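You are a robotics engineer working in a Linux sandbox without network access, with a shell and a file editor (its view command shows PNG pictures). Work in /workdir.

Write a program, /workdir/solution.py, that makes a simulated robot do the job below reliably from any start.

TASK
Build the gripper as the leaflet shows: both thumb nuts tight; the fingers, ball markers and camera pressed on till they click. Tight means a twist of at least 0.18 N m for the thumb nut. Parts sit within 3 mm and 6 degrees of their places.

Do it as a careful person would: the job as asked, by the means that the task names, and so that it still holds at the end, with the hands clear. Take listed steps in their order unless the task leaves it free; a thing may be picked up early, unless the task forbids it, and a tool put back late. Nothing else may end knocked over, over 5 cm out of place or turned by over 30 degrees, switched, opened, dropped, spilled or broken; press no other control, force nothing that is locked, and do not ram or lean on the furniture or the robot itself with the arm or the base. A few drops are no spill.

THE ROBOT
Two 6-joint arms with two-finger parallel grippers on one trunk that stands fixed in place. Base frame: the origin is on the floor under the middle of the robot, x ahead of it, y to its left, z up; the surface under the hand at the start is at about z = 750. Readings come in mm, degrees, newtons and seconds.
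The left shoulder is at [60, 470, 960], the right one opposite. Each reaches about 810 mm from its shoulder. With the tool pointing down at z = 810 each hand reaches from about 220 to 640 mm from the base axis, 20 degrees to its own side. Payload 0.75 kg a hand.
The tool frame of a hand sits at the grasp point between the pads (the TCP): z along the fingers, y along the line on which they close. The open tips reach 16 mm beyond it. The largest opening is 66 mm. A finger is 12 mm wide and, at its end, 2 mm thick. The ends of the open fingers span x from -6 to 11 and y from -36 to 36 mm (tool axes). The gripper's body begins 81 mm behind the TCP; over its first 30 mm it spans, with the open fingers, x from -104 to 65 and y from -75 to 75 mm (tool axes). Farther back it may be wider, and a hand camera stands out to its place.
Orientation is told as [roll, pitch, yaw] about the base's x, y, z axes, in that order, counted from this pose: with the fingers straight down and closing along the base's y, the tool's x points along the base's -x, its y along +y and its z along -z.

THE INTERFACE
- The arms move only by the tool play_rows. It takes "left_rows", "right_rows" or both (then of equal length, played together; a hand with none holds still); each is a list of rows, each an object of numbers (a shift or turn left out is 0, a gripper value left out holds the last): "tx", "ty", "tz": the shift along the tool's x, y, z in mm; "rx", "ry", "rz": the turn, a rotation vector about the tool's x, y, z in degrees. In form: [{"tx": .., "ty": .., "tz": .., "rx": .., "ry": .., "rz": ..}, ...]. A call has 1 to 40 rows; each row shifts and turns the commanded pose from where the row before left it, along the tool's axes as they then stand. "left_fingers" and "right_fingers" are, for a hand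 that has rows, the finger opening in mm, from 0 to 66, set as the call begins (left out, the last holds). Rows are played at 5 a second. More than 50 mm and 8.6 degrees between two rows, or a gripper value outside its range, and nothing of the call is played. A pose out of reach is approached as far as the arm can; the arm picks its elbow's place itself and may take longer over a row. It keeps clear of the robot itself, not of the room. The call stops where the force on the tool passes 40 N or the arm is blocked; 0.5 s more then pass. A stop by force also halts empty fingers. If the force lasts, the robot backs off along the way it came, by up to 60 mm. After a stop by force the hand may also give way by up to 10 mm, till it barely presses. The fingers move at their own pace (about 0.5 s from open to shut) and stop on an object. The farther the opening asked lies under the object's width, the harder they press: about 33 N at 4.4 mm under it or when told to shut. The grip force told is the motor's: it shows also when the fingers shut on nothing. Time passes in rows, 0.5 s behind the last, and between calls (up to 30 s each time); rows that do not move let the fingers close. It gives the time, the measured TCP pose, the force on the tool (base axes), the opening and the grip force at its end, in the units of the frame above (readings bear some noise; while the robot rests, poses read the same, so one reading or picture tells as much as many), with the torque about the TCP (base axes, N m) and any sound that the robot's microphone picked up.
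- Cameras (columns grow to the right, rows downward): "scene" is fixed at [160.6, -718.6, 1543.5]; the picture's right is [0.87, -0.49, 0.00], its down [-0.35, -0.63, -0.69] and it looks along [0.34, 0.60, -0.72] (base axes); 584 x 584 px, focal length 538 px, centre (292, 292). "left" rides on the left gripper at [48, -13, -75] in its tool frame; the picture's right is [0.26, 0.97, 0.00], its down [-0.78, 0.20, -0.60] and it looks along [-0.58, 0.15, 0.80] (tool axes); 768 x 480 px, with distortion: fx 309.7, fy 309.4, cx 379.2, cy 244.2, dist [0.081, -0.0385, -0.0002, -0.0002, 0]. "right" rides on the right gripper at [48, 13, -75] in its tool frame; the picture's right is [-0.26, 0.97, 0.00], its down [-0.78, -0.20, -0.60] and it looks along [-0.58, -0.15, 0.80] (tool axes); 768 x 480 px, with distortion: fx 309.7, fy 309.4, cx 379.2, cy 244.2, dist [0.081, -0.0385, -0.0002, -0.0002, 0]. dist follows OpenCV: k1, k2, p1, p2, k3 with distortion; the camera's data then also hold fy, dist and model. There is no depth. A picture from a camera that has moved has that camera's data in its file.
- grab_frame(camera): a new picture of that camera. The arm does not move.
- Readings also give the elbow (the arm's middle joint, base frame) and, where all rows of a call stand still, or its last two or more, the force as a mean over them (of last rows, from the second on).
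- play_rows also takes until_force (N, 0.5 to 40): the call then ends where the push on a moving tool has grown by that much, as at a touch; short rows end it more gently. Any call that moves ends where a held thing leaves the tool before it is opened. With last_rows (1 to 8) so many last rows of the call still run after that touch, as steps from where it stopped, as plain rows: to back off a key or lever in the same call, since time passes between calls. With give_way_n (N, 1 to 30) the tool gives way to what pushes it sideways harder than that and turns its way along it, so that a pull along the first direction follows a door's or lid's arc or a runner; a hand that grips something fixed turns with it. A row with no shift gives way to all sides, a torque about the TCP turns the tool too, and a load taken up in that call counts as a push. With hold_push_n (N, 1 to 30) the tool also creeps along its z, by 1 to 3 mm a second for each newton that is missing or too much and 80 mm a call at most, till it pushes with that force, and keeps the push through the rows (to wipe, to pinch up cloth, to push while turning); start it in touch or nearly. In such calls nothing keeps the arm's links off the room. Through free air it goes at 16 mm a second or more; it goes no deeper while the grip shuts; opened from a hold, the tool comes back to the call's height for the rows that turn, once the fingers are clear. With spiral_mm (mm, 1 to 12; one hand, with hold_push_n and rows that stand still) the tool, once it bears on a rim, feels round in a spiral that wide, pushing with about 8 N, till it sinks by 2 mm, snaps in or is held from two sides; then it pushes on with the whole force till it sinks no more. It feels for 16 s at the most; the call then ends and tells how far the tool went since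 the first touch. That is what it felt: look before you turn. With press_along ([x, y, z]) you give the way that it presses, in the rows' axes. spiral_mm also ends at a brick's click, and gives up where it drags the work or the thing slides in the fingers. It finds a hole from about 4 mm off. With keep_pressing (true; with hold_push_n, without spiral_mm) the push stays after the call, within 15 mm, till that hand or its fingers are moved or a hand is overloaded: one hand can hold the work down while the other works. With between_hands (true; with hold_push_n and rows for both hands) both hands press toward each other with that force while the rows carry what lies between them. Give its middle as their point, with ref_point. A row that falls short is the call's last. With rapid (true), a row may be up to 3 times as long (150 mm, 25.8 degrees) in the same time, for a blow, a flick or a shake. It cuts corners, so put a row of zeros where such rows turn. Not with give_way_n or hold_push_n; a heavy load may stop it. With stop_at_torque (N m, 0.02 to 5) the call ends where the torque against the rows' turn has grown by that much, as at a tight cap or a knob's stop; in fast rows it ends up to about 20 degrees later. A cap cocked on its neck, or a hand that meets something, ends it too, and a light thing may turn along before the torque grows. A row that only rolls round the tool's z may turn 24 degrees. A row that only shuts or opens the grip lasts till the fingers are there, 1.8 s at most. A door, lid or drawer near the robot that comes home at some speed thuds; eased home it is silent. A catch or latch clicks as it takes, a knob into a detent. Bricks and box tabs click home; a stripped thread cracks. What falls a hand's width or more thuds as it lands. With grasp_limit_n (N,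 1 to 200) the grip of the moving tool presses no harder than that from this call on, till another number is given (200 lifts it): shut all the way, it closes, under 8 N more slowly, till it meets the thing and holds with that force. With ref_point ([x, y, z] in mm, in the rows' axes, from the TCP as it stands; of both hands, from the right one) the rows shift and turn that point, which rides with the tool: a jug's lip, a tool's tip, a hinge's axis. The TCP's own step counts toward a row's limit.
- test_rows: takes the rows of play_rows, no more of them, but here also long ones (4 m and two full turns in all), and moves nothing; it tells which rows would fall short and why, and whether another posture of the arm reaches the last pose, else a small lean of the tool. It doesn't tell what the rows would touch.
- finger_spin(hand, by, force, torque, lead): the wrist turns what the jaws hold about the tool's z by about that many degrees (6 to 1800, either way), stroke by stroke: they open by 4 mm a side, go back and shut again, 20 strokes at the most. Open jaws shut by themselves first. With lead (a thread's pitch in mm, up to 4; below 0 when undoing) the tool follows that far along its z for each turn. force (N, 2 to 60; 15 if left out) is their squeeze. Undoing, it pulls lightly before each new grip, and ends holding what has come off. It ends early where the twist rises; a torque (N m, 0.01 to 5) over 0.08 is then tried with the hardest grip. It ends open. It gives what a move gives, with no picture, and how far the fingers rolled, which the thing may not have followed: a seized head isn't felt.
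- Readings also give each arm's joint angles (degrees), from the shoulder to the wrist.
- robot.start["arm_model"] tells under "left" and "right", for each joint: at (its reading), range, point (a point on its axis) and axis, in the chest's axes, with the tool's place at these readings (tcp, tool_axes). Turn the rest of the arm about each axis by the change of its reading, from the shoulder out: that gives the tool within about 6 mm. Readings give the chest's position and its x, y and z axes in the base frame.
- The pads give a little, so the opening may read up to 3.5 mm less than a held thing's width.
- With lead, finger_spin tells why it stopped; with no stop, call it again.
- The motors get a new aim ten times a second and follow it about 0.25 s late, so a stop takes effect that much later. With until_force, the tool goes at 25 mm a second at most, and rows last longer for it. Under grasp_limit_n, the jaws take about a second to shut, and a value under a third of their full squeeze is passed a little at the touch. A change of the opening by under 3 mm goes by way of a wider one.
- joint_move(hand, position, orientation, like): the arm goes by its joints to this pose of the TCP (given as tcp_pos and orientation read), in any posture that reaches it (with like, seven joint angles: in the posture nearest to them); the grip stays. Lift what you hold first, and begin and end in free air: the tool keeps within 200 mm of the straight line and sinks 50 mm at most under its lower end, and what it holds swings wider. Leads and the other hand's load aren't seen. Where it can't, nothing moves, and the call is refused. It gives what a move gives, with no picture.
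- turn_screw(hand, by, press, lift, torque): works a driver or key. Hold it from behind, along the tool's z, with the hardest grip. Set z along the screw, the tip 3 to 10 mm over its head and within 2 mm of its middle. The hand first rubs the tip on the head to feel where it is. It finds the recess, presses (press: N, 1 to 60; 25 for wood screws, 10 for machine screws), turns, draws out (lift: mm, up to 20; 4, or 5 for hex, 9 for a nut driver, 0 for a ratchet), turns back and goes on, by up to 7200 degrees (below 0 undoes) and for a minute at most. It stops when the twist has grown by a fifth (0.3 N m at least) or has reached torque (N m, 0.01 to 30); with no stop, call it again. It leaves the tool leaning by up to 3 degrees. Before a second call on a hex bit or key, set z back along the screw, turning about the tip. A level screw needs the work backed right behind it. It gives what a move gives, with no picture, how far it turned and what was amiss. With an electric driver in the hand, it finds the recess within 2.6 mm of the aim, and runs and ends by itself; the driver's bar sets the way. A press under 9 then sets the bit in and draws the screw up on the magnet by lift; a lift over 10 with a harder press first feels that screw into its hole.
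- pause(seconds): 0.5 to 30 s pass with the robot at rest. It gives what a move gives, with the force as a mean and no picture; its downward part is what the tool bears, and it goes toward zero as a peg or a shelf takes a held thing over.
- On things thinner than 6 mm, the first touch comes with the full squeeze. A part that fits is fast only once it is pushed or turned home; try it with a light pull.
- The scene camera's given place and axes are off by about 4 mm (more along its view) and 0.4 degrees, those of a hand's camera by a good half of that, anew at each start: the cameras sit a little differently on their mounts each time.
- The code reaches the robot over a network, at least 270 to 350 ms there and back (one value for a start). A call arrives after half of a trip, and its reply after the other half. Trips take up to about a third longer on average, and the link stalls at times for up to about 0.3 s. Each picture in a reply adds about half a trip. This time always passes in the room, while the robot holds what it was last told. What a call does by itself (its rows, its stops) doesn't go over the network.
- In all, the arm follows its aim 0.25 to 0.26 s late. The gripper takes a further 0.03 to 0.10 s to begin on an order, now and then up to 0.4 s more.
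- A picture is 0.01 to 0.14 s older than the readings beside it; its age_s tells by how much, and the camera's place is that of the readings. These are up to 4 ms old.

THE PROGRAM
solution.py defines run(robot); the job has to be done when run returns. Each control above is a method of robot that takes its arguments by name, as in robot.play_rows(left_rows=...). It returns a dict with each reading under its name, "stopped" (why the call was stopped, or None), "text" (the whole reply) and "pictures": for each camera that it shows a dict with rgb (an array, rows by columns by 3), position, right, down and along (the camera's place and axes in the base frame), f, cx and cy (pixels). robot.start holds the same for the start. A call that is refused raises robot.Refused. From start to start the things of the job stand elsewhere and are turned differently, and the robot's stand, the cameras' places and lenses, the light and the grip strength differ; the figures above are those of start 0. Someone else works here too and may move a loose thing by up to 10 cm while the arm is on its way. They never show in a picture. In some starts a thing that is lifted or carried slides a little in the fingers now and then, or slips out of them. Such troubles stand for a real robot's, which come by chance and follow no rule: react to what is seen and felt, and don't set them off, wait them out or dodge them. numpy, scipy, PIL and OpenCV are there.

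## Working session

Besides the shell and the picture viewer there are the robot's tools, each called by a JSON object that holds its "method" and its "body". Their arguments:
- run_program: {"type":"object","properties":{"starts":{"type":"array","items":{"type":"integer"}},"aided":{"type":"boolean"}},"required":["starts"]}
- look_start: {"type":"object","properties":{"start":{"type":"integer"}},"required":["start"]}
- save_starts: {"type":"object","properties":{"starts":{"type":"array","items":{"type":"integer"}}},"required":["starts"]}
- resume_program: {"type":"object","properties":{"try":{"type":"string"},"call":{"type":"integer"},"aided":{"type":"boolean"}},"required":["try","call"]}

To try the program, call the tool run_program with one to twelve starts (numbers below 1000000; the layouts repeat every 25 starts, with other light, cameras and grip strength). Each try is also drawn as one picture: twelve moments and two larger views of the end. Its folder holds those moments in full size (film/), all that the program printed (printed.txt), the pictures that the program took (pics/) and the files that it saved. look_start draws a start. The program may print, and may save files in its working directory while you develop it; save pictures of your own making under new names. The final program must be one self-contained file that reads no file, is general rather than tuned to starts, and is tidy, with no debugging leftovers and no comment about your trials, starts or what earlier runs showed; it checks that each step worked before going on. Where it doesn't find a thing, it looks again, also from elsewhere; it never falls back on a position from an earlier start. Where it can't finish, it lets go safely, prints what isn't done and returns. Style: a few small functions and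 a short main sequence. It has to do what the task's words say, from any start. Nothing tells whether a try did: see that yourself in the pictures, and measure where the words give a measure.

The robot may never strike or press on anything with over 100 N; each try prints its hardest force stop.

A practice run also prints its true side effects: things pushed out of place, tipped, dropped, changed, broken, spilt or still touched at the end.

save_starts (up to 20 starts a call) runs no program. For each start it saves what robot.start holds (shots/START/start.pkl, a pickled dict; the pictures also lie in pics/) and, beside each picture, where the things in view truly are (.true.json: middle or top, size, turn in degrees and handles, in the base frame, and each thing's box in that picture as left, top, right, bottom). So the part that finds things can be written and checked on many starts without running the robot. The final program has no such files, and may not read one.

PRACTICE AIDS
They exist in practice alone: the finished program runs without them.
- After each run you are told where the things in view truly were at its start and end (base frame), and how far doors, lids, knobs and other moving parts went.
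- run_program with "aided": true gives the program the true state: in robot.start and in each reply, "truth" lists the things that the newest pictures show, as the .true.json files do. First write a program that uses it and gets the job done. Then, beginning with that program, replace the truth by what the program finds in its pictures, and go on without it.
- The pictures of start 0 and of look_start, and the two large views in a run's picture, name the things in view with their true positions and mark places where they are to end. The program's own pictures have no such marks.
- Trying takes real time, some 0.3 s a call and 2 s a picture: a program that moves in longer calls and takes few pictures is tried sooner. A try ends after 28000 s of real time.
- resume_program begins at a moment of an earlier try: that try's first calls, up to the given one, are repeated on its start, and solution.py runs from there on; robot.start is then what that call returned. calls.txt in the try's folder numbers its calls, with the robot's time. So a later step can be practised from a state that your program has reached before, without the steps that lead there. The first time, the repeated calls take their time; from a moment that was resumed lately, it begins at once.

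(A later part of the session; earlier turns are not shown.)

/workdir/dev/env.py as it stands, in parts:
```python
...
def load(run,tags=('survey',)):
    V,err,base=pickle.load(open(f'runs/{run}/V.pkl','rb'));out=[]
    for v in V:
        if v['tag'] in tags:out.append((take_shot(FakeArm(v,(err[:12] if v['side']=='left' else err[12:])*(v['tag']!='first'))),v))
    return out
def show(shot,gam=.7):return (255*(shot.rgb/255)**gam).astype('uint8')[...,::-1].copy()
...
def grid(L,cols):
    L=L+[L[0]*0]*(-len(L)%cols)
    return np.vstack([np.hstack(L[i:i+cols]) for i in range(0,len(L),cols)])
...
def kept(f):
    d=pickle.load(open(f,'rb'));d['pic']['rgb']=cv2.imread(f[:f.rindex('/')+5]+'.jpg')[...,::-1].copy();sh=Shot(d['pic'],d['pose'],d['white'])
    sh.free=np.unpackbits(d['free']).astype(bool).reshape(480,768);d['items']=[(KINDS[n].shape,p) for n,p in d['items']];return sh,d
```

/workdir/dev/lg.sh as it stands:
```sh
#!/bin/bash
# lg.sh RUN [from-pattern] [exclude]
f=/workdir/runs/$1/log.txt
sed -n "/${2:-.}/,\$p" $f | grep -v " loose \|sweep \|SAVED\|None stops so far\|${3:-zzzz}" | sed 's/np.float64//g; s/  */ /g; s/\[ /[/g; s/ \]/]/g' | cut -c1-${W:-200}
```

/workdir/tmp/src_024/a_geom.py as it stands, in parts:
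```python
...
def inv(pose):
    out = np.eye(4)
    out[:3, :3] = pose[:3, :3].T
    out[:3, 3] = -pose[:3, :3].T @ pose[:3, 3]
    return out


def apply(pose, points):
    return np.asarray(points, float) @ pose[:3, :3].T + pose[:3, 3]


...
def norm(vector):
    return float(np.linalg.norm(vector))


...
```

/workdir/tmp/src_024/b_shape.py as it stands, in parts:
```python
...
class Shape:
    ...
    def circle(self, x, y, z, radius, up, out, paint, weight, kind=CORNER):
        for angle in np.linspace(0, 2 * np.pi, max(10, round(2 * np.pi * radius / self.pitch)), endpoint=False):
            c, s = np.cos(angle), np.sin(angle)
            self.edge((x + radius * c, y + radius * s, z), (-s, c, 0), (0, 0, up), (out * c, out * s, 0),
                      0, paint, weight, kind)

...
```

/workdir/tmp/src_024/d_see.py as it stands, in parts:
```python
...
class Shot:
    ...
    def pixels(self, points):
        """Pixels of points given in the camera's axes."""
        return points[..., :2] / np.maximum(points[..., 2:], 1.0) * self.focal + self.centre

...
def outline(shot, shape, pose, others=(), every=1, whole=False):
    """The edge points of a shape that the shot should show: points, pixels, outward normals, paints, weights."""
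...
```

View /workdir/tmp/a.png

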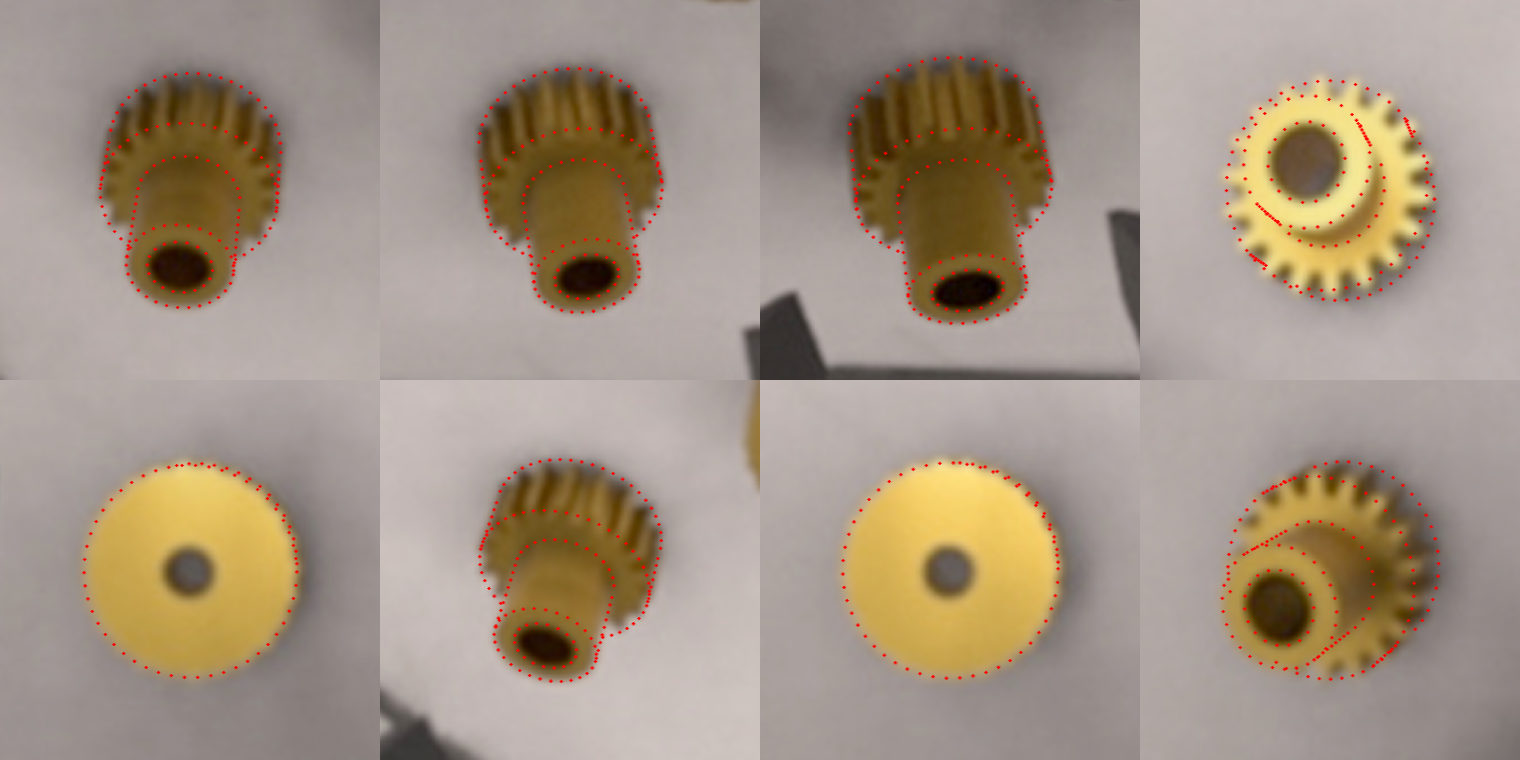

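```bash
cd /workdir; W=190 dev/lg.sh 025_start102 "===== 11" "creep\| base " | sed '/===== 13/q' | head -24; echo; W=190 dev/lg.sh 025_start123 "===== 11" "creep\| base " | sed '/===== 13/q' | head -64
```

```text
617|1539 ===== 11 ball marker wall 1990
617|1539 plans [((1.2), 12, 'right', 10, 16, 36, [524.0, -318.0, 777.0], np.True_), ((1.2), 12, 'right', 10, 16, 36, [530.0, -356.0, 777.0], np.True_)]
619|1548 refit ball marker [(0.37), (0.62)] [10.01 -34.92 0.66 -0.04 -0.02 -0.26] True off 12
619|1548 TROUBLE ball marker it lies otherwise than it seemed
621|1552 refit ball marker [(0.65), (0.75)] [-7.56 37.77 -0.41 -0.03 0.14 0.12] True off 13
621|1552 plans [((1.2), 12, 'right', 10, 16, 36, [530.0, -356.0, 777.0], np.True_), ((1.2), 12, 'right', 10, 16, 36, [526.0, -315.0, 777.0], np.True_)]
623|1557 refit ball marker [(0.37), (0.63)] [6.95 -38.25 0.06 -0.01 -0.12 0.01] True off 13
623|1557 TROUBLE ball marker it lies otherwise than it seemed
625|1561 refit ball marker [(0.64), (0.74)] [-7.54 38.44 -0.38 0.04 0.12 -0.03] True off 13
625|1561 plans [((1.2), 12, 'right', 10, 16, 36, [530.0, -356.0, 777.0], np.True_), ((1.2), 12, 'right', 10, 16, 36, [526.0, -315.0, 776.0], np.True_)]
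627|1566 refit ball marker [(0.35), (0.65)] [7.41 -38.25 0.4 -0.05 -0.09 -0.07] True off 13
627|1566 TROUBLE ball marker it lies otherwise than it seemed
629|1570 refit ball marker [(0.62), (0.75)] [-6.89 38.19 -0.02 0.03 0.08 0.14] True off 13
629|1570 plans [((1.2), 12, 'right', 10, 16, 36, [530.0, -356.0, 777.0], np.True_), ((1.2), 12, 'right', 10, 16, 36, [526.0, -315.0, 777.0], np.True_)]
631|1576 refit ball marker [(0.32), (0.63)] [6.7 -38.28 0.01 -0.02 -0.05 -0.16] True off 13
631|1576 TROUBLE ball marker it lies otherwise than it seemed
633|1580 refit ball marker [(0.61), (0.74)] [-6.76 38.87 -0.16 -0. 0.05 0.] True off 13
633|1580 plans [((1.2), 12, 'right', 10, 16, 36, [530.0, -356.0, 777.0], np.True_), ((1.2), 12, 'right', 10, 16, 36, [526.0, -314.0, 777.0], np.True_)]
635|1585 refit ball marker [(0.33), (0.64)] [6.81 -38.92 0.27 -0.02 -0.07 -0.] True off 13
635|1585 TROUBLE ball marker it lies otherwise than it seemed
637|1589 refit ball marker [(0.62), (0.74)] [-7.35 38.16 -0.11 0.02 0.08 0.03] True off 13
637|1589 plans [((1.2), 12, 'right', 10, 16, 36, [530.0, -356.0, 777.0], np.True_), ((1.2), 12, 'right', 10, 16, 36, [526.0, -315.0, 777.0], np.True_)]
639|1594 refit ball marker [(0.32), (0.64)] [7.43 -38.23 0.16 -0.01 -0.12 0.1] True off 13
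639|1594 TROUBLE ball marker it lies otherwise than it seemed

624|1626 ===== 11 ball marker wall 2115
626|1634 refit ball marker [(0.74)] [0.98 1.08 1.59 0.14 -0.23 -0.38] True off 13
626|1634 plans [((2.2), 12, 'right', -10, 16, 36, [427.0, -516.0, 779.0], np.True_), ((3.2), 12, 'right', -20, 16, 36, [564.0, -88.0, 777.0], np.True_)]
628|1645 refit ball marker [(0.51), (0.49)] [0.55 0.28 1.21 0.38 0.06 0.72] True off 13
632|1652 refit ball marker [(0.46), (0.46)] [0.66 -0.07 0.57 -0.04 -0.04 -0.4] True off 14
634|1658 at grasp [-0.43 -0.35 0.47 -0.05 -0.03 -0.06] gap 14.6 16
636|1660 load ball marker [0.67] [-0.33 0.6 -0.65 -0.3 -0.35 0.06] gap 14.6
639|1678 load ball marker [0.47, 0.49] [-0.04 0.16 0.03 0.06 0.03 -0.01] gap 14.6
639|1678 line 7.05 [-6.03 4.94 -8.78 -0.33 -0.61 -0.24]
642|1683 load ball marker [0.45, 0.46] [0.19 0.15 0.07 -0.12 -0.35 0.02] gap 14.6
642|1683 line 1.43 [-0.91 0.64 1. -0.05 -0.42 -0.08]
644|1686 load ball marker [0.47, 0.47] [0.08 0.06 0.02 -0.14 -0.2 0.02] gap 14.6
644|1686 line 0.62 [-0.04 0.44 -0.11 -0.31 -0.17 -0.]
645|1689 peck [0.24 -0.78 4.48 -0.03 -0.15 0.01] [1.0, 1.0, 3.3] False
646|1689 load ball marker [0.38, 0.4] [0.06 0.09 -0.08 -0.17 -0.24 0.03] gap 14.6
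646|1689 at [0.4 -0.46 5.1 -0.16 -0.35 0.01]
647|1692 > play_rows None heard: snap
647|1692 lowered [0.79 -0. 1.68 -0.14 -0.35 0.08] [-0.1, -1.9, 10.0] True
647|1692 height 1.7
649|1696 ===== 12 ball marker wall 2198
649|1696 plans [((9.3), 11, 'right', 20, 16, 36, [564.0, -88.0, 777.0], np.True_), ((8.1), None, 'right', -20, 16, 36, [564.0, -88.0, 777.0], np.True_)]
651|1706 refit ball marker [(0.8)] [0.02 0.54 1.56 -0.07 -0.09 0.12] True off 13
654|1711 refit ball marker [(0.82)] [-0.21 -0.22 0.04 -0.02 -0.09 0.06] True off 13
656|1716 at grasp [0.28 -0.17 0.89 0.29 0.02 0.18] gap 14.6 16
658|1718 load ball marker [0.65] [0.22 0.65 -0.46 -0.12 0.13 0.04] gap 14.6
660|1726 load ball marker [0.72] [0.08 0.01 0.07 0.02 0.08 -0.01] gap 14.6
662|1731 put [0.08 -0.25 3.1 -0.01 0.02 -0.04]
664|1735 plans [((9.0), 11, 'right', 20, 16, 36, [320.0, -245.0, 774.0], np.True_)]
666|1744 refit ball marker [(0.24), (0.22)] [-0.58 -2. 0.77 -0.02 -0.07 -0.35] True off 9
666|1744 TROUBLE ball marker it is not where it was
668|1748 plans [((8.9), 11, 'right', 20, 16, 36, [317.0, -246.0, 777.0], np.True_)]
670|1755 refit ball marker [(0.22), (0.22)] [-0.07 1.62 0.3 0.19 -0.07 0.05] True off 8
670|1755 TROUBLE ball marker it is not where it was
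672|1759 plans [((9.0), 11, 'right', 20, 16, 36, [317.0, -245.0, 777.0], np.True_)]
674|1766 refit ball marker [(0.26), (0.14)] [0.64 0.96 1.8 0.19 -0.11 -0.65] True off 9
674|1766 TROUBLE ball marker it is not where it was
676|1770 plans [((8.9), 11, 'right', 20, 16, 36, [317.0, -246.0, 777.0], np.True_)]
678|1777 refit ball marker [(0.23), (0.13)] [-0.27 1.98 -0.5 0.18 -0.07 0.06] True off 8
678|1777 TROUBLE ball marker it is not where it was
680|1781 plans [((9.0), 11, 'right', 20, 16, 36, [317.0, -244.0, 778.0], np.True_)]
682|1788 refit ball marker [(0.26), (0.25)] [0.75 0.86 1.38 0.22 -0.06 -0.6] True off 9
682|1788 TROUBLE ball marker it is not where it was
684|1792 plans [((8.9), 11, 'right', 20, 16, 36, [317.0, -246.0, 777.0], np.True_)]
686|1799 refit ball marker [(0.24), (0.13)] [-0.01 1.84 -0.09 0.16 -0.08 0.08] True off 8
686|1799 TROUBLE ball marker it is not where it was
686|1799 SKIPPED 12
686|1799 ===== 13 camera wall 2335
```

```bash
cd /workdir; W=190 dev/lg.sh 025_start122 "===== 11" "creep\| base " | sed '/===== 13/q' | head -64
```

```text
584|1471 ===== 11 ball marker wall 1919
584|1471 plans [((2.2), 12, 'right', -10, 16, 36, [558.0, -424.0, 777.0], np.True_), ((3.2), 12, 'right', -20, 16, 36, [695.0, -444.0, 777.0], np.True_)]
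586|1478 refit ball marker [(0.03), (0.76)] [30.93 -9.78 9.97 75.15 57.32 58.52] False off 8
586|1478 TROUBLE ball marker it lies otherwise than it seemed
586|1478 plans [((3.2), 12, 'right', -20, 16, 36, [695.0, -444.0, 777.0], np.True_)]
588|1492 refit ball marker [(0.81)] [3.82 -2.96 -0.44 -0.25 -0.16 0.32] True off 9
592|1498 refit ball marker [(0.8)] [-0.11 -0.27 -0.12 -0.07 -0.17 0.09] True off 9
594|1504 at grasp [0.99 -0.53 0.7 -0.04 0.03 0.12] gap 14.4 16
596|1506 load ball marker [0.71] [1.37 -0.56 -0.24 -0.22 -0.29 0.12] gap 14.4
599|1517 load ball marker [0.5, 0.54] [0.01 0.1 -0.05 -0.15 -0.16 0.05] gap 14.4
599|1517 line 3.01 [-2.34 -2.37 -12.08 0.6 -0.35 0.33]
602|1523 load ball marker [0.47, 0.51] [0. 0.09 0.01 -0.16 -0.08 0.05] gap 14.4
602|1523 line 1.03 [0.02 -0.95 -0.19 0.11 0.33 0.08]
604|1526 load ball marker [0.46, 0.5] [-0. 0.11 0.09 -0.11 0. 0.04] gap 14.4
604|1526 line 1.04 [-0.18 0.72 1.4 0.01 -0.26 0.06]
605|1529 peck [-0.92 1.72 11.33 0.45 0.37 -0.02] [-2.0, -3.6, 8.0] False
606|1532 peck [1.12 -0.72 5.78 -0.03 -0.2 0.28] [-0.1, -1.9, 2.6] False
607|1532 load ball marker [0.42, 0.5] [1.61 0.62 -1.06 -1.31 3.89 1.01] gap 14.4
607|1532 at [1.46 2.94 6.89 4.05 -1.75 -0.21]
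608|1534 > play_rows None heard: snap
608|1534 lowered [1.4 2.96 1.81 0.27 -0.13 -0.37] [-8.5, -11.5, 3.5] True
608|1534 height 1.8
610|1538 ===== 12 ball marker wall 2004
612|1546 refit ball marker [(0.63), (0.63)] [0.59 -1.7 -0.37 -0.47 -0.07 0.19] False off 7
614|1551 refit ball marker [(0.6), (0.6)] [0.66 -0.64 -0.45 0.91 0.06 0.14] False off 6
614|1551 plans []
614|1551 TROUBLE ball marker there is no way to take it
616|1565 refit ball marker [(0.64), (0.64)] [-0.67 0.51 0.37 -0.82 0.27 0.24] False off 7
616|1565 plans []
616|1565 TROUBLE ball marker there is no way to take it
618|1576 refit ball marker [(0.63), (0.62)] [-0.27 -0.33 0. -0.19 -0.34 0.11] False off 7
618|1576 plans []
618|1576 TROUBLE ball marker there is no way to take it
620|1587 refit ball marker [(0.62), (0.62)] [0.54 -0.06 -0.19 -0.58 -0.33 0.12] False off 7
620|1587 plans []
620|1587 TROUBLE ball marker there is no way to take it
622|1599 refit ball marker [(0.62), (0.62)] [-0.49 -0.25 0.43 0.33 0.41 0.22] False off 7
622|1599 plans []
622|1599 TROUBLE ball marker there is no way to take it
624|1610 refit ball marker [(0.61), (0.61)] [0.66 0.01 -0.37 -0.11 -0.15 0.18] False off 7
624|1610 plans []
624|1610 TROUBLE ball marker there is no way to take it
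626|1621 refit ball marker [(0.61), (0.61)] [-0.27 -0.18 0.21 -0.63 -0.16 0.22] False off 7
626|1621 plans []
626|1621 TROUBLE ball marker there is no way to take it
626|1621 SKIPPED 12
626|1621 ===== 13 camera wall 2138
```

```bash
cd /workdir; cat > dev/k5.py <<'EOF'
# k5.py RUN:call ... : wider zoom (H px half-size) with overlay
exec(open('/workdir/dev/env.py').read())
L=[];N=int(os.environ.get('N',380));H=int(os.environ.get('H',120))
for a in sys.argv[1:]:
    r,c,*t=a.split(':');fs=sorted(glob.glob(f'runs/{r}/k/{int(c):04d}_*{"".join(t)}.pkl'));sh,d=kept(fs[-1]);it=d['items']
    c=sh.pixels(apply(inv(sh.pose)@it[-1][1],it[-1][0].middle));k=N/(2*H);M=np.array([[k,0,N/2-k*c[0]],[0,k,N/2-k*c[1]]])
    im=cv2.warpAffine(show(sh,.7),M,(N,N),flags=cv2.INTER_CUBIC)
    for j,(s,p) in enumerate(it):
        for u in outline(sh,s,p,[(a,b) for a,b in it if b is not p])[1]@M[:,:2].T+M[:,2]:cv2.circle(im,tuple(np.round(u*16).astype(int)),12,(0,255,0) if j<len(it)-1 else (0,0,255),-1,cv2.LINE_AA,4)
    L.append(im)
cv2.imwrite('tmp/a.png',grid(L,min(1520//N,len(L))))
EOF
N=380 H=130 python dev/k5.py 025_start102:619 025_start102:621 025_start123:666 025_start123:670 025_start123:628 025_start122:586 025_start122:612 025_start122:614
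```

```text
(no output)
```

View /workdir/tmp/a.png

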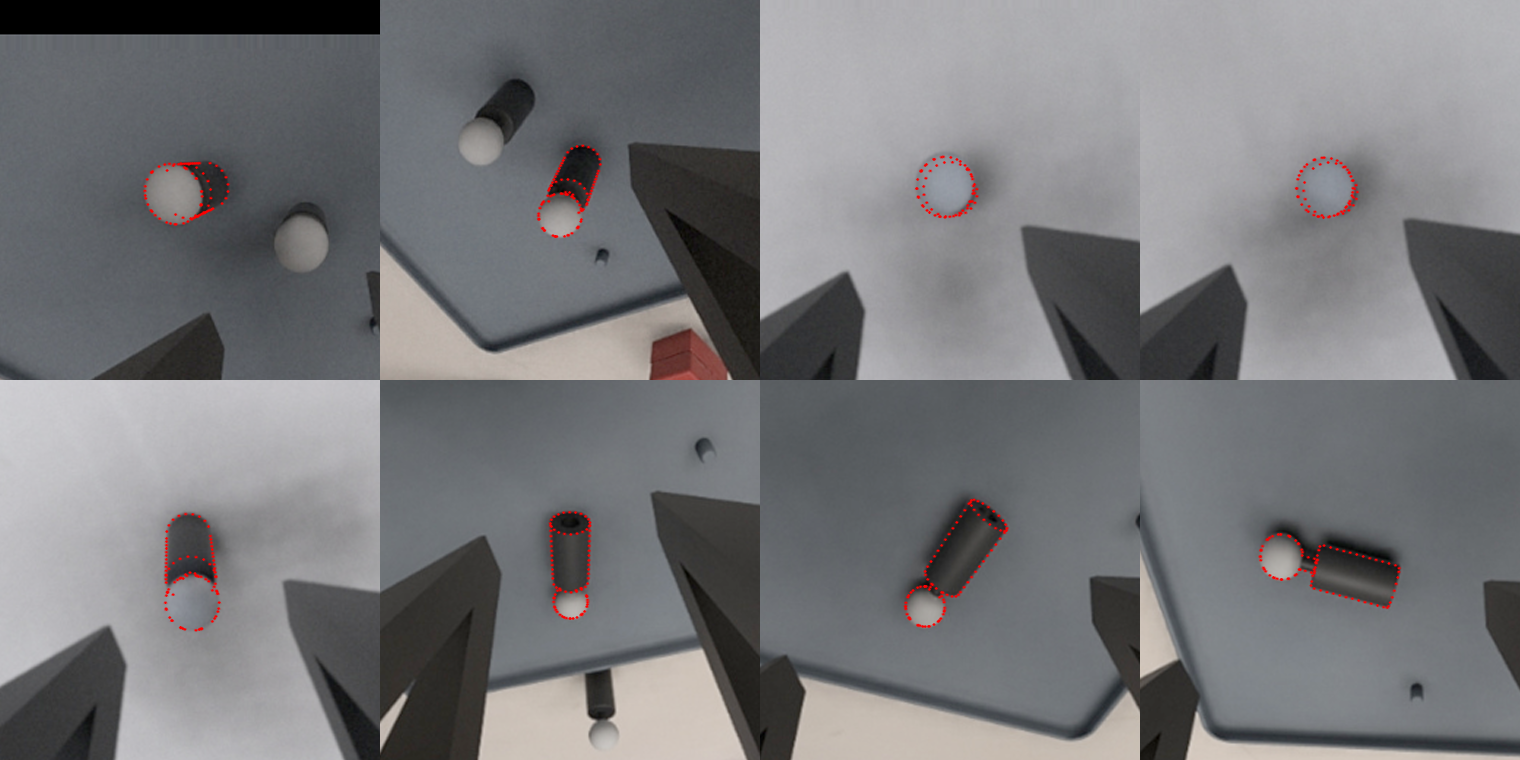

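```bash
cd /workdir; cat > dev/mv.py <<'EOF'
# mv.py RUN name : true positions over time, when they change
import sys,glob,pickle,numpy as np
r,name=sys.argv[1:3];seen=[]
for f in sorted(glob.glob(f'/workdir/runs/{r}/k/*.pkl')):
    for t in pickle.load(open(f,'rb'))['truth'] or []:
        if name in t['name']:
            c=np.array(t['centre']);k=f.split('/')[-1][:4]
            m=[s for s in seen if np.linalg.norm(s[0]-c)<float(sys.argv[3] if len(sys.argv)>3 else 3) and abs(s[4]-(t.get('tilt') or 0))<8]
            if m:m[-1][3]=k
            else:seen.append([c,t['yaw'],k,k,t.get('tilt') or 0])
for s in seen:print(s[2],'-',s[3],s[0],s[1],'tilt',s[4])
EOF
python dev/mv.py 025_start122 marker; W=170 dev/lg.sh 025_start122 "===== 9" "creep\| base \| load \| line " | sed '/===== 11/q'
```

```text
0007 - 0592 [ 695. -439.  775.] 152.0 tilt 0
0007 - 0444 [ 558. -422.  779.] 151.0 tilt 0
0093 - 0093 [815. 590. 784.] -76.0 tilt 0
0455 - 0643 [ 609. -433.  762.] 76.0 tilt 90
0596 - 0596 [ 694. -440.  815.] 152.0 tilt 1
0599 - 0599 [338. -70. 818.] -27.0 tilt 1
0602 - 0604 [336. -71. 806.] -27.0 tilt 1
0607 - 0607 [336. -73. 797.] -26.0 tilt 0
0612 - 0643 [337. -73. 792.] -26.0 tilt 0
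515|1295 ===== 9 finger wall 1712
515|1295 plans [((1.7), 9, 'right', 0, 16, 36, [642.0, -396.0, 785.0], np.True_), ((9.2), 10, 'right', -30, 16, 36, [726.0, -299.0, 780.0], np.True_), ((10.8), None, 'rig
517|1304 seat rack 0.68 [1.52 -1.35 0.31 0.31 0.32 0.55] TRUE [1.8 0.2 -0.1] yaw 1 tilt 0
519|1312 refit finger [(0.02), (0.65)] [26.82 -14.85 1.07 -0.26 -0.04 -5.75] True off 8
519|1312 TROUBLE finger it lies otherwise than it seemed
521|1317 refit finger [(0.77)] [-1.16 0.41 0.08 -0.19 -0.41 1.4] True off 7
521|1317 plans [((9.2), 10, 'right', -30, 16, 36, [726.0, -299.0, 780.0], np.True_), ((10.8), None, 'right', -40, 16, 36, [726.0, -299.0, 780.0], np.True_), ((2.3), 10, '
523|1325 seat rack 0.71 [-0.4 -0.26 -0.33 -1.17 0.12 0.47] TRUE [-0.1 0.3 -0.1] yaw -1 tilt 0
525|1331 refit finger [(0.77)] [0.27 -0.45 0.25 -0.2 -0.27 -0.79] True off 8
530|1341 refit finger [(0.74)] [-0.62 -0.29 -0.02 -0.21 -0.14 -0.24] True off 8
532|1346 at grasp [0.22 -0.14 0.79 -0.05 0.09 -0.01] gap 18.7 19.4
540|1364 peck [0.39 -0.48 9.22 -0.06 0.09 -0.43] [0.3, 0.6, 3.2] False
541|1364 at [0.26 -0.49 8.79 -0.09 0.21 -0.23]
542|1366 > play_rows None heard: snap
542|1366 lowered [0.8 -0.26 0.25 -0.22 0.02 0.09] [0.9, 2.1, 4.0] True
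542|1366 height 0.3
544|1370 ===== 10 finger wall 1798
544|1370 plans [((10.8), None, 'right', -40, 16, 36, [726.0, -299.0, 780.0], np.True_)]
546|1378 refit finger [(0.84)] [-2.02 -2.26 0.56 -0.25 0.82 -1.53] True off 9
550|1385 refit finger [(0.8)] [-0.14 0.06 -0.13 -0.31 0.17 0.51] True off 8
552|1391 at grasp [0.37 -1.82 -0.12 0.28 0.26 0.25] gap 15.1 16
560|1411 put [0.15 -0.15 0.1 -0.22 0.03 0.23]
562|1415 plans [((0.1), 9, 'right', 0, 16, 36, [325.0, -288.0, 781.0], np.True_)]
564|1422 seat rack 0.68 [0.65 0.04 -0.01 0.18 -0.09 0.48] TRUE [0.2 1.9 -0.1] yaw 1 tilt 0
566|1431 refit finger [(0.62), (0.62)] [1.76 -1.01 1.19 -0.54 -0.63 0.18] True off 7
570|1438 refit finger [(0.64), (0.63)] [-0.02 -0.07 0.25 0.38 -0.15 0.04] True off 7
572|1445 at grasp [-1.48 -0.01 1.06 -0.13 -0.23 -0.42] gap 15.1 16
580|1464 peck [-0.28 -0.47 9.01 0.07 -0.46 0.27] [0.2, -0.9, 2.7] False
581|1464 at [-0.25 0.09 8.89 0.26 -0.5 0.16]
582|1467 > play_rows None heard: snap
582|1467 lowered [-0.01 0.13 0.27 0.07 0.09 0.41] [-3.3, -6.0, 4.5] True
582|1467 height 0.3
584|1471 ===== 11 ball marker wall 1919
```

```bash
cd /workdir; W=150 dev/lg.sh 025_start101 "===== 9" "creep\| base \| load \| line " | head -75
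```

```text
418|1047 ===== 9 finger wall 1452
418|1047 plans [((0.5), 10, 'right', 0, 14.3, 34.3, [572.0, -497.0, 781.0], np.True_), ((0.1), 10, 'right', 0, 16, 36, [510.0, -480.0, 781.0], np.True
420|1053 seat rack 0.47 [0.19 -0.34 0.41 0.71 0.27 0.24] TRUE [0. 0.9 -0.1] yaw 1 tilt 0
422|1059 refit finger [(0.61), (0.61)] [0.93 -3.15 -2.64 -0.02 1.26 -2.53] True off 2
427|1069 refit finger [(0.6), (0.57)] [-0.06 0.03 -0.07 0.21 -0.39 0.54] True off 2
429|1075 at grasp [-0.12 -0.56 -1.52 -0.16 0.06 0.06] gap 15.1 16
437|1093 peck [-0.16 1.5 8.18 0.25 0.08 0.35] [-1.8, -2.7, 2.3] False
438|1093 at [-0.28 1.57 8.26 -0. 0.26 0.31]
439|1095 > play_rows None heard: snap
439|1095 lowered [1.35 1.16 0.69 -0.01 -0.23 0.29] [-1.7, -2.3, 5.5] True
439|1095 height 0.7
441|1099 ===== 10 finger wall 1510
441|1099 plans [((0.1), 9, 'right', 0, 16, 36, [572.0, -497.0, 781.0], np.True_)]
443|1108 seat rack 0.49 [-0.38 2.89 -1.34 -2.13 -0.29 -2.24] TRUE [-2. 1.2 -0.1] yaw 0 tilt 0
446|1125 refit finger [(0.73)] [1.97 -1.61 -3.57 0.07 0.8 -1.21] True off 4
451|1134 refit finger [(0.7), (0.67)] [-0.18 -0.03 -0.47 0.22 0.13 0.27] True off 4
455|1146 at grasp [0.46 -0.35 1.31 -0.12 -0.02 -0.17] gap 14.8 16
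470|1185 peck [-4. 0.13 14.76 0.24 0.55 0.09] [2.6, 5.3, 8.7] False
471|1188 peck [-0.27 0.68 14.77 0.54 0.46 0.28] [2.5, 5.4, 10.1] False
472|1191 peck [-0.85 0.51 14.88 0.43 0.65 -0.62] [1.0, 4.9, 9.3] False
473|1191 at [-1.03 0.72 14.92 0.43 0.68 -0.59]
474|1198 bear 2.5 2.5 [-0.81 -0.52 15.27 -0.16 -0.32 -0.06] [-6.2, -9.1, 0.8] False
475|1198 at [-0.68 -1. 15.12 -0.54 -0.18 -0.18]
476|1204 bear 2.5 4 [0.01 0.12 15.21 0.27 -0.37 0.21] [-6.2, -11.5, 2.6] False
477|1204 at [0.03 0.42 15.31 0.4 -0.36 0.12]
486|1220 peck [-1.25 -0.42 14.98 0.14 0.33 0.05] [-1.5, -3.8, 5.6] False
487|1223 peck [-1.33 1.08 14.97 0.35 0.23 0.15] [2.7, 5.6, 6.6] False
488|1226 peck [0.17 -1.11 14.89 0.14 0.33 0.04] [1.1, 1.4, 7.7] False
489|1226 at [0.05 -1.21 15. 0.19 0.37 -0.02]
490|1232 bear 2.5 2.5 [-0.1 -2.03 15.45 -0.2 -0.53 0.2] [-7.5, -12.2, 1.8] False
491|1232 at [0.24 -2.55 15.3 -0.43 -0.58 0.23]
492|1238 bear 2.5 4 [0.14 -2.33 15.22 -0.13 -0.27 0.53] [-7.1, -12.1, 2.2] False
493|1238 at [-0.19 -1.89 15.33 -0.12 -0.23 0.46]
506|1262 peck [-0.79 0.38 15.25 0.51 0.17 -0.08] [1.9, 2.1, 11.5] False
507|1265 peck [-1.79 -1.49 15.18 0.01 0.57 0.62] [4.0, 7.4, 11.1] False
508|1268 peck [0.27 0.98 15.26 0.31 0.27 -0.28] [2.0, 5.3, 11.6] False
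509|1268 at [-0.33 1.01 15.17 0.34 0.22 -0.17]
510|1274 bear 2.5 2.5 [0.23 -2.82 15.07 -0.26 0.11 0.03] [-6.2, -11.3, 3.6] False
511|1274 at [0.82 -2.96 15.08 -0.47 0.04 0.07]
512|1281 bear 2.5 4 [0.66 -2.41 15.15 -0.17 -0.45 0.48] [-6.4, -10.6, 2.8] False
513|1281 at [0.78 -2.34 15.24 0.08 -0.3 0.43]
520|1294 peck [-1.64 -0.47 15.23 0.33 0.47 0.18] [2.3, 5.9, 11.7] False
521|1296 peck [-1.86 -0.68 15.23 0.23 0.47 0.18] [1.6, 3.0, 11.2] False
522|1299 peck [-0.02 -0.64 15.22 0.13 0.17 0.18] [-2.0, -1.2, 7.9] False
523|1299 at [-0.39 -0.72 15.24 0.24 0.05 0.31]
524|1306 bear 2.5 2.5 [-0.1 -2.66 15.12 -0.26 -0.26 0.12] [-6.2, -12.7, 3.2] False
525|1306 at [0.06 -2.82 15.15 -0.46 -0.23 0.16]
526|1312 bear 2.5 4 [1.27 -1.75 15.14 -0.15 -0.43 0.35] [-6.6, -11.2, 3.9] False
527|1312 at [1.19 -1.73 15.04 -0.32 -0.45 0.32]
534|1325 peck [-2.62 -1.16 14.78 0.07 0.33 0.09] [0.8, 1.7, 9.5] False
535|1328 peck [-0.07 -0.88 14.9 0.08 0.34 0.18] [-5.2, -6.0, 7.9] False
536|1330 peck [-1.17 1.1 14.8 0.38 0.44 0.29] [-0.5, 0.5, 11.7] False
537|1330 at [-1.33 1.18 15.19 0.41 0.38 0.24]
538|1337 bear 2.5 2.5 [-0.63 -1.08 15.04 -0.28 -0.33 0.34] [-6.8, -11.7, 3.4] False
539|1337 at [-0.61 -0.72 15.2 -0.4 -0.35 0.46]
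540|1343 bear 2.5 4 [0.22 -1.56 15.3 -0.2 -0.45 0.35] [-6.3, -11.5, 2.3] False
541|1343 at [-0.2 -1.87 15.11 -0.63 -0.42 0.25]
542|1345 TROUBLE finger it does not go in
549|1372 put [-0.86 2.07 1.69 0.01 0.26 0.18]
551|1376 plans [((0.1), 9, 'right', 0, 16, 36, [573.0, -498.0, 777.0], np.True_)]
554|1391 seat rack 0.47 [2.2 -0.08 -0.13 -0.02 0.54 -1.06] TRUE [2.5 -3.9 -0.1] yaw -1 tilt 0
557|1409 refit finger [(0.65), (0.63)] [0.62 -0.24 1.46 -0.1 -0.33 -0.42] True off 4
561|1416 refit finger [(0.68), (0.67)] [-0.06 -0.16 -0.01 -0.09 -0. 0.34] True off 4
563|1423 at grasp [0.76 -4.12 3.27 0.79 0.08 -0.06] gap 14.8 16
574|1454 peck [-2.05 -0.92 14.92 0.07 0.49 -0.07] [-2.3, -4.8, 7.6] False
575|1457 peck [-1.29 -0.2 14.94 0.38 0.5 0.43] [2.6, 7.5, 10.3] False
576|1460 peck [-0.72 0.91 14.94 0.57 0.5 -0.07] [2.5, 6.6, 10.3] False
577|1460 at [-1.41 0.74 15.2 0.44 0.49 0.04]
578|1466 bear 2.5 2.5 [-1.52 -1.91 15.27 -0.26 0.17 0.04] [-5.8, -12.0, 3.5] False
579|1466 at [-1.32 -2.12 15.23 -0.24 0.09 0.15]
580|1472 bear 2.5 4 [-1.72 -1.18 15.32 -0.03 -0.2 0.55] [-6.9, -11.7, 4.0] False
581|1472 at [-1.71 -0.83 15.25 0.05 -0.25 0.54]
587|1482 peck [-3.4 -0.82 14.91 0.21 0.6 0.74] [-0.2, 1.4, 9.2] False
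588|1485 peck [-0.05 -0.27 14.61 0.4 0.29 -0.27] [2.4, 6.1, 10.6] False
589|1488 peck [-2.38 -0.68 14.62 0.1 0.69 0.24] [-0.5, 1.3, 10.0] False
```

```bash
cd /workdir; for s in 100 101 107 111 112 115 117 119 120 122 123; do echo "## $s"; W=120 dev/lg.sh 025_start$s "===== 9" "creep\| base \| load \| line " | sed '/===== 11/q' | grep "seat rack\|peck\|TROUBLE\|snap" | sed 's/peck \[\([^ ]*\) \([^ ]*\) \([^ ]*\) .*/p\3/; s/> play_rows None heard: //; s/TROUBLE finger/TR/' | awk '{if($0~/seat/)printf "\n%s; ", $0; else {sub(/^[0-9]*\|[0-9]* /,"");printf "%s ", $0}}' | cut -c1-230; echo; done
```

```text
## 100

603|1537 seat rack 0.68 [0.15 -0.48 -0.12 0.08 -0.18 0.14] TRUE [0.3 -0. -0.1] yaw 0 tilt 0; p7.35 snap 
627|1595 seat rack 0.76 [0.34 -0.26 -0.43 0.43 -0.39 0.08] TRUE [0.3 2. -0.1] yaw 1 tilt 0; TR it is not where it was 
652|1652 seat rack 0.58 [0.1 0.47 0.02 0.17 -0.2 -0.27] TRUE [0.1 2.5 -0.1] yaw 1 tilt 0; p8.25 snap 

## 101

420|1053 seat rack 0.47 [0.19 -0.34 0.41 0.71 0.27 0.24] TRUE [0. 0.9 -0.1] yaw 1 tilt 0; p8.18 snap 
443|1108 seat rack 0.49 [-0.38 2.89 -1.34 -2.13 -0.29 -2.24] TRUE [-2. 1.2 -0.1] yaw 0 tilt 0; p14.76 p14.77 p14.88 p14.98 p14.97 p14.89 p15.25 p15.18 p15.26 p15.23 p15.23 p15.22 p14.78 p14.9 p14.8 TR it does not go in 
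554|1391 seat rack 0.47 [2.2 -0.08 -0.13 -0.02 0.54 -1.06] TRUE [2.5 -3.9 -0.1] yaw -1 tilt 0; p14.92 p14.94 p14.94 p14.91 p14.61 p14.62 p9.22 p7.31 p4.67 TR it does not go in 
684|1682 seat rack 0.35 [1.26 0.28 0.31 1.25 0.46 -1.11] TRUE [14.4 -5.4 -0.1] yaw 0 tilt 0; p6.98 p5.39 p5.65 p7.15 p5.04 TR it does not go in 
833|1997 seat rack 0.35 [-0.28 1.19 0.27 2.68 0.28 -0.63] TRUE [13.4 -5.3 -0.1] yaw 0 tilt 0; p6.69 p2.54 p4.16 

## 107

507|1292 seat rack 0.5 [-0.28 -0.71 0.28 0.08 0.17 0.3] TRUE [-0.7 0. -0.1] yaw -1 tilt 0; TR it does not lie in the jaws as it should 
529|1341 seat rack 0.55 [0.07 0.21 0.3 0.29 0.1 0.1] TRUE [-0.5 0.9 -0.1] yaw -1 tilt 0; TR it lies otherwise than it seemed 
537|1373 seat rack 0.53 [-0.54 -0.81 -0.04 0.03 0.56 0.3] TRUE [-0.6 0.8 -0.1] yaw -1 tilt 0; p7.67 snap 
602|1542 seat rack 0.63 [1.18 -0.37 0.15 0.14 0.99 0.31] TRUE [2.3 -0. -0.1] yaw -1 tilt 0; p7.79 snap 

## 111

564|1421 seat rack 0.57 [0.38 -0.47 0.41 -0.14 0.15 -0.34] TRUE [1.7 -0.3 -0.1] yaw -1 tilt 0; p14.39 p14.43 p14.37 p14.25 p14.57 p14.45 p13.94 p13.68 p13.8 p14.11 p14.15 p14.32 p14.12 p14.19 p14.02 TR it does not go in 
664|1676 seat rack 0.36 [1.65 -1.11 -0.2 0.11 0.76 0.77] TRUE [4.3 -0.9 -0.1] yaw 0 tilt 0; p13.73 p13.92 p13.86 p13.96 p14.14 p14.04 p14.1 p13.92 p14.09 p13.13 p13.57 p13.34 p14.12 p14.05 p14.05 TR it does not go in 
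778|1937 seat rack 0.36 [-0.81 -0.47 -0.35 -0.16 -0.81 1.02] TRUE [6.3 0.1 -0.1] yaw -1 tilt 0; p13.83 p13.87 p13.93 p13.87 p13.84 p13.84 p13.65 p13.73 p13.7 p14.09 p9.67 snap 
856|2117 seat rack 0.65 [-0.05 -0.44 0.22 -0. 0.14 0.17] TRUE [-0.3 1.7 -0.1] yaw 0 tilt 0; p7.93 snap 

## 112

509|1196 seat rack 0.43 [1.02 2.09 -0.25 -0.94 0.1 -1.13] TRUE [3.6 1. -0.1] yaw 0 tilt 0; p14.1 p14.18 p14.22 p14.7 p14.43 p14.98 p14.75 p15.04 p14.77 p14.89 p15.1 p14.88 p14.84 p14.86 p15.05 TR it does not go in 
601|1416 seat rack 0.59 [-1.35 0.51 0.2 -0.21 -0.6 0.02] TRUE [-2.4 1.2 -0.1] yaw 0 tilt 0; p8.74 snap 
629|1479 seat rack 0.65 [-1.87 -2. -0.69 1.03 -0.49 1.29] TRUE [-2.5 -1.7 -0.1] yaw 0 tilt 0; TR the grasp missed 
648|1554 seat rack 0.8 [0.15 -0.91 -0.33 -0.35 0.04 -0.17] TRUE [-0.4 1.2 -0.1] yaw 0 tilt 0; TR it lies otherwise than it seemed 
653|1591 seat rack 0.0 [0. 0. 0. 0. 0. 0.] TRUE [-0.6 1.9 -0.1] yaw 0 tilt 0; p9.28 p14.93 p8.75 snap 

## 115

733|1860 seat rack 0.64 [2.02 -0.81 0.58 -0.04 0.89 0.5] TRUE [2.4 0.7 -0.1] yaw 1 tilt 0; p14.59 p14.36 p14.37 snap 
786|2002 seat rack 0.65 [1.1 -0.57 -0.16 0.12 0.23 0.55] TRUE [0.4 1.6 -0.1] yaw 0 tilt 0; p14.5 p7.71 snap 

## 117

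541|1371 seat rack 0.69 [0.53 0.3 0.47 -0.21 0.29 -0.07] TRUE [0.4 1.6 -0.1] yaw 0 tilt 0; p6.96 snap 
567|1435 seat rack 0.57 [-1.32 -0.21 0.56 0.6 -0.33 0.07] TRUE [-1.6 1.5 -0.1] yaw 0 tilt 0; p7.39 snap 

## 119

453|1134 seat rack 0.57 [-0.12 0.53 0.02 0.01 0.05 0.01] TRUE [-1. 1.9 -0.1] yaw 0 tilt 0; p8.19 p14.88 p14.72 p14.75 snap 
509|1247 seat rack 0.64 [1.71 -0.93 -0.03 0.45 0.28 0.27] TRUE [2. 0.8 -0.1] yaw 1 tilt 0; p8.84 snap 

## 120

447|1092 seat rack 0.7 [0.79 -0.72 0.05 -0.15 -0.12 0.22] TRUE [0.7 -0.3 -0.1] yaw 0 tilt 0; p14.16 p14.22 p14.08 p14.05 p13.9 p13.9 p14.43 p7.06 snap 
519|1260 seat rack 0.58 [-1.08 -0.62 0.49 0.77 -0.33 1.] TRUE [-1.4 1.7 -0.1] yaw 2 tilt 0; p8.35 snap 

## 122

517|1304 seat rack 0.68 [1.52 -1.35 0.31 0.31 0.32 0.55] TRUE [1.8 0.2 -0.1] yaw 1 tilt 0; TR it lies otherwise than it seemed 
523|1325 seat rack 0.71 [-0.4 -0.26 -0.33 -1.17 0.12 0.47] TRUE [-0.1 0.3 -0.1] yaw -1 tilt 0; p9.22 snap 
564|1422 seat rack 0.68 [0.65 0.04 -0.01 0.18 -0.09 0.48] TRUE [0.2 1.9 -0.1] yaw 1 tilt 0; p9.01 snap 

## 123

560|1460 seat rack 0.58 [2.04 -0.81 -0.02 -0.32 0.26 0.56] TRUE [2.3 1. -0.1] yaw 0 tilt 0; TR it is not where it was 
569|1489 seat rack 0.62 [0.38 -0.09 -0.17 -0.32 -0.4 0.09] TRUE [0.1 1.8 -0.1] yaw 0 tilt 0; p8.22 snap 
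596|1551 seat rack 0.62 [-0.05 0.4 0.03 1.77 -0.02 -0.36] TRUE [-0.7 1. -0.1] yaw 2 tilt 0; p8.92 snap 
```

```bash
cd /workdir; N=380 H=62 python dev/k5.py 025_start111:564:seat 025_start101:443:seat 025_start112:509:seat 025_start120:447:seat 025_start111:664:seat 025_start101:684:seat 025_start115:733:seat 025_start117:541:seat
```

```text
(no output)
```

View /workdir/tmp/a.png

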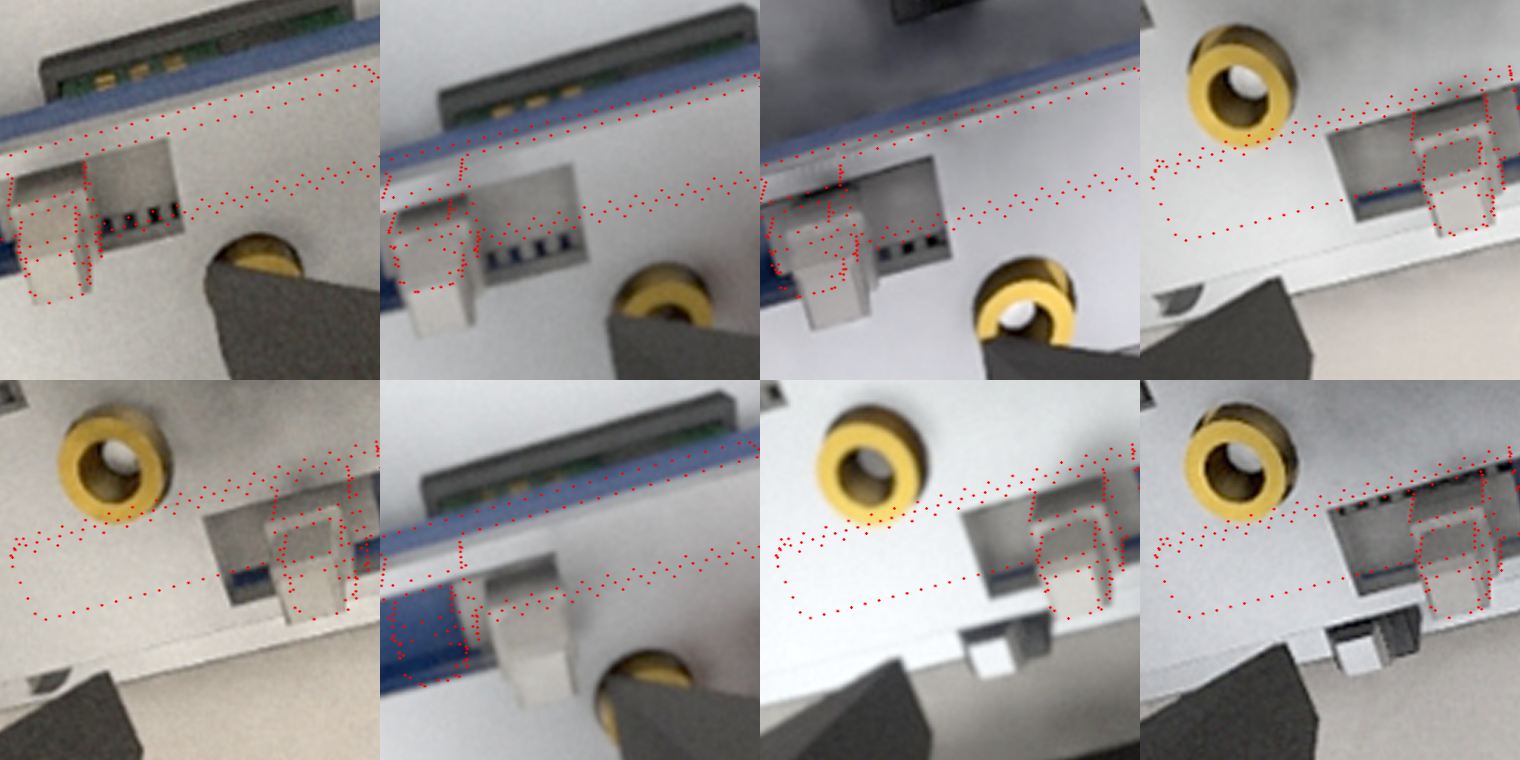

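```bash
cd /workdir; grep -n "line " runs/025_start111/log.txt | awk -F'[:|]' '$2>564 && $2<680' | head -8; grep -n "line " runs/025_start101/log.txt | awk -F'[:|]' '$2>443 && $2<490' | head -8;  grep -n "line " runs/025_start112/log.txt | awk -F'[:|]' '$2>509 && $2<540' | head -4; grep -n "line " runs/025_start120/log.txt | awk -F'[:|]' '$2>447 && $2<480' | head -4
```

```text
577:578|1471   line 4.51 [ -0.13   4.68 -11.86   0.32   1.15  -0.19]
582:581|1477   line 1.62 [ 1.14  1.17  0.   -0.38 -0.54 -0.17]
587:584|1482   line 0.6 [-0.01  0.51 -0.8  -0.16  0.33  0.03]
604:595|1508   line 0.12 [  0.01  -0.1  -11.72  -0.03   0.23  -0.03]
609:598|1514   line 0.25 [ 0.33  0.13 -0.58 -0.19 -0.52 -0.22]
626:609|1540   line 0.95 [  0.18   0.68 -11.22  -0.4   -0.15   0.33]
631:612|1546   line 1.79 [-1.55 -0.63  0.43  0.25 -0.13 -0.17]
635:614|1549   line 0.19 [-0.3  -0.06  1.43 -0.16  0.26 -0.05]
480:460|1165   line 4.73 [  4.11   2.13 -14.5   -0.16   0.35  -0.28]
485:463|1170   line 2.1 [-1.77  1.18  2.29 -0.52  0.49  0.01]
490:466|1176   line 1.54 [-1.36  0.38  0.18 -0.15 -0.25 -0.15]
495:469|1182   line 1.11 [-1.01  0.21  1.98 -0.45 -0.05 -0.1 ]
512:480|1208   line 1.62 [ -0.78  -1.18 -12.79   0.41   0.01   0.04]
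517:483|1214   line 1.16 [-1.14 -0.21  3.63 -0.08 -0.02  0.16]
521:485|1217   line 0.07 [-0.02 -0.08  0.04 -0.07  0.14  0.04]
532:521|1229   line 2.71 [  0.35  -2.56 -12.93   0.02   0.74  -0.05]
537:524|1234   line 0.38 [ 0.35  0.08 -0.    0.18  0.06  0.01]
554:535|1259   line 2.24 [ -1.11   1.93 -14.54  -0.27   0.09  -0.32]
558:537|1262   line 0.66 [-0.52  0.5   0.71  0.17  0.16  0.28]
464:459|1119   line 2.83 [ -0.17  -2.93 -13.25  -0.37  -0.81   0.37]
469:462|1124   line 0.83 [-0.42  0.75 -0.16  0.25 -0.25  0.01]
486:473|1149   line 0.99 [ -0.54   0.78 -13.41  -0.21  -0.25   0.18]
491:476|1155   line 0.63 [-0.1  -0.76  1.75 -0.24  0.1   0.21]
```

```bash
cd /workdir; cat > dev/k6.py <<'EOF'
# k6.py RUN:call ... : whole picture crops
exec(open('/workdir/dev/env.py').read())
L=[]
for a in sys.argv[1:]:
    r,c=a.split(':');im=cv2.imread(f'runs/{r}/k/{int(c):04d}.jpg');im=(255*(im/255)**.8).astype('u1')
    L.append(cv2.resize(im[20:400,200:580] if os.environ.get('C','1')=='1' else im,None,fx=float(os.environ.get('Z',1)),fy=float(os.environ.get('Z',1))))
cv2.imwrite('tmp/a.png',grid(L,min(len(L),1540//L[0].shape[1])))
EOF
python dev/k6.py 025_start111:578 025_start111:584 025_start101:460 025_start101:469 025_start112:521 025_start112:524 025_start120:459 025_start120:462
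```

```text
(no output)
```

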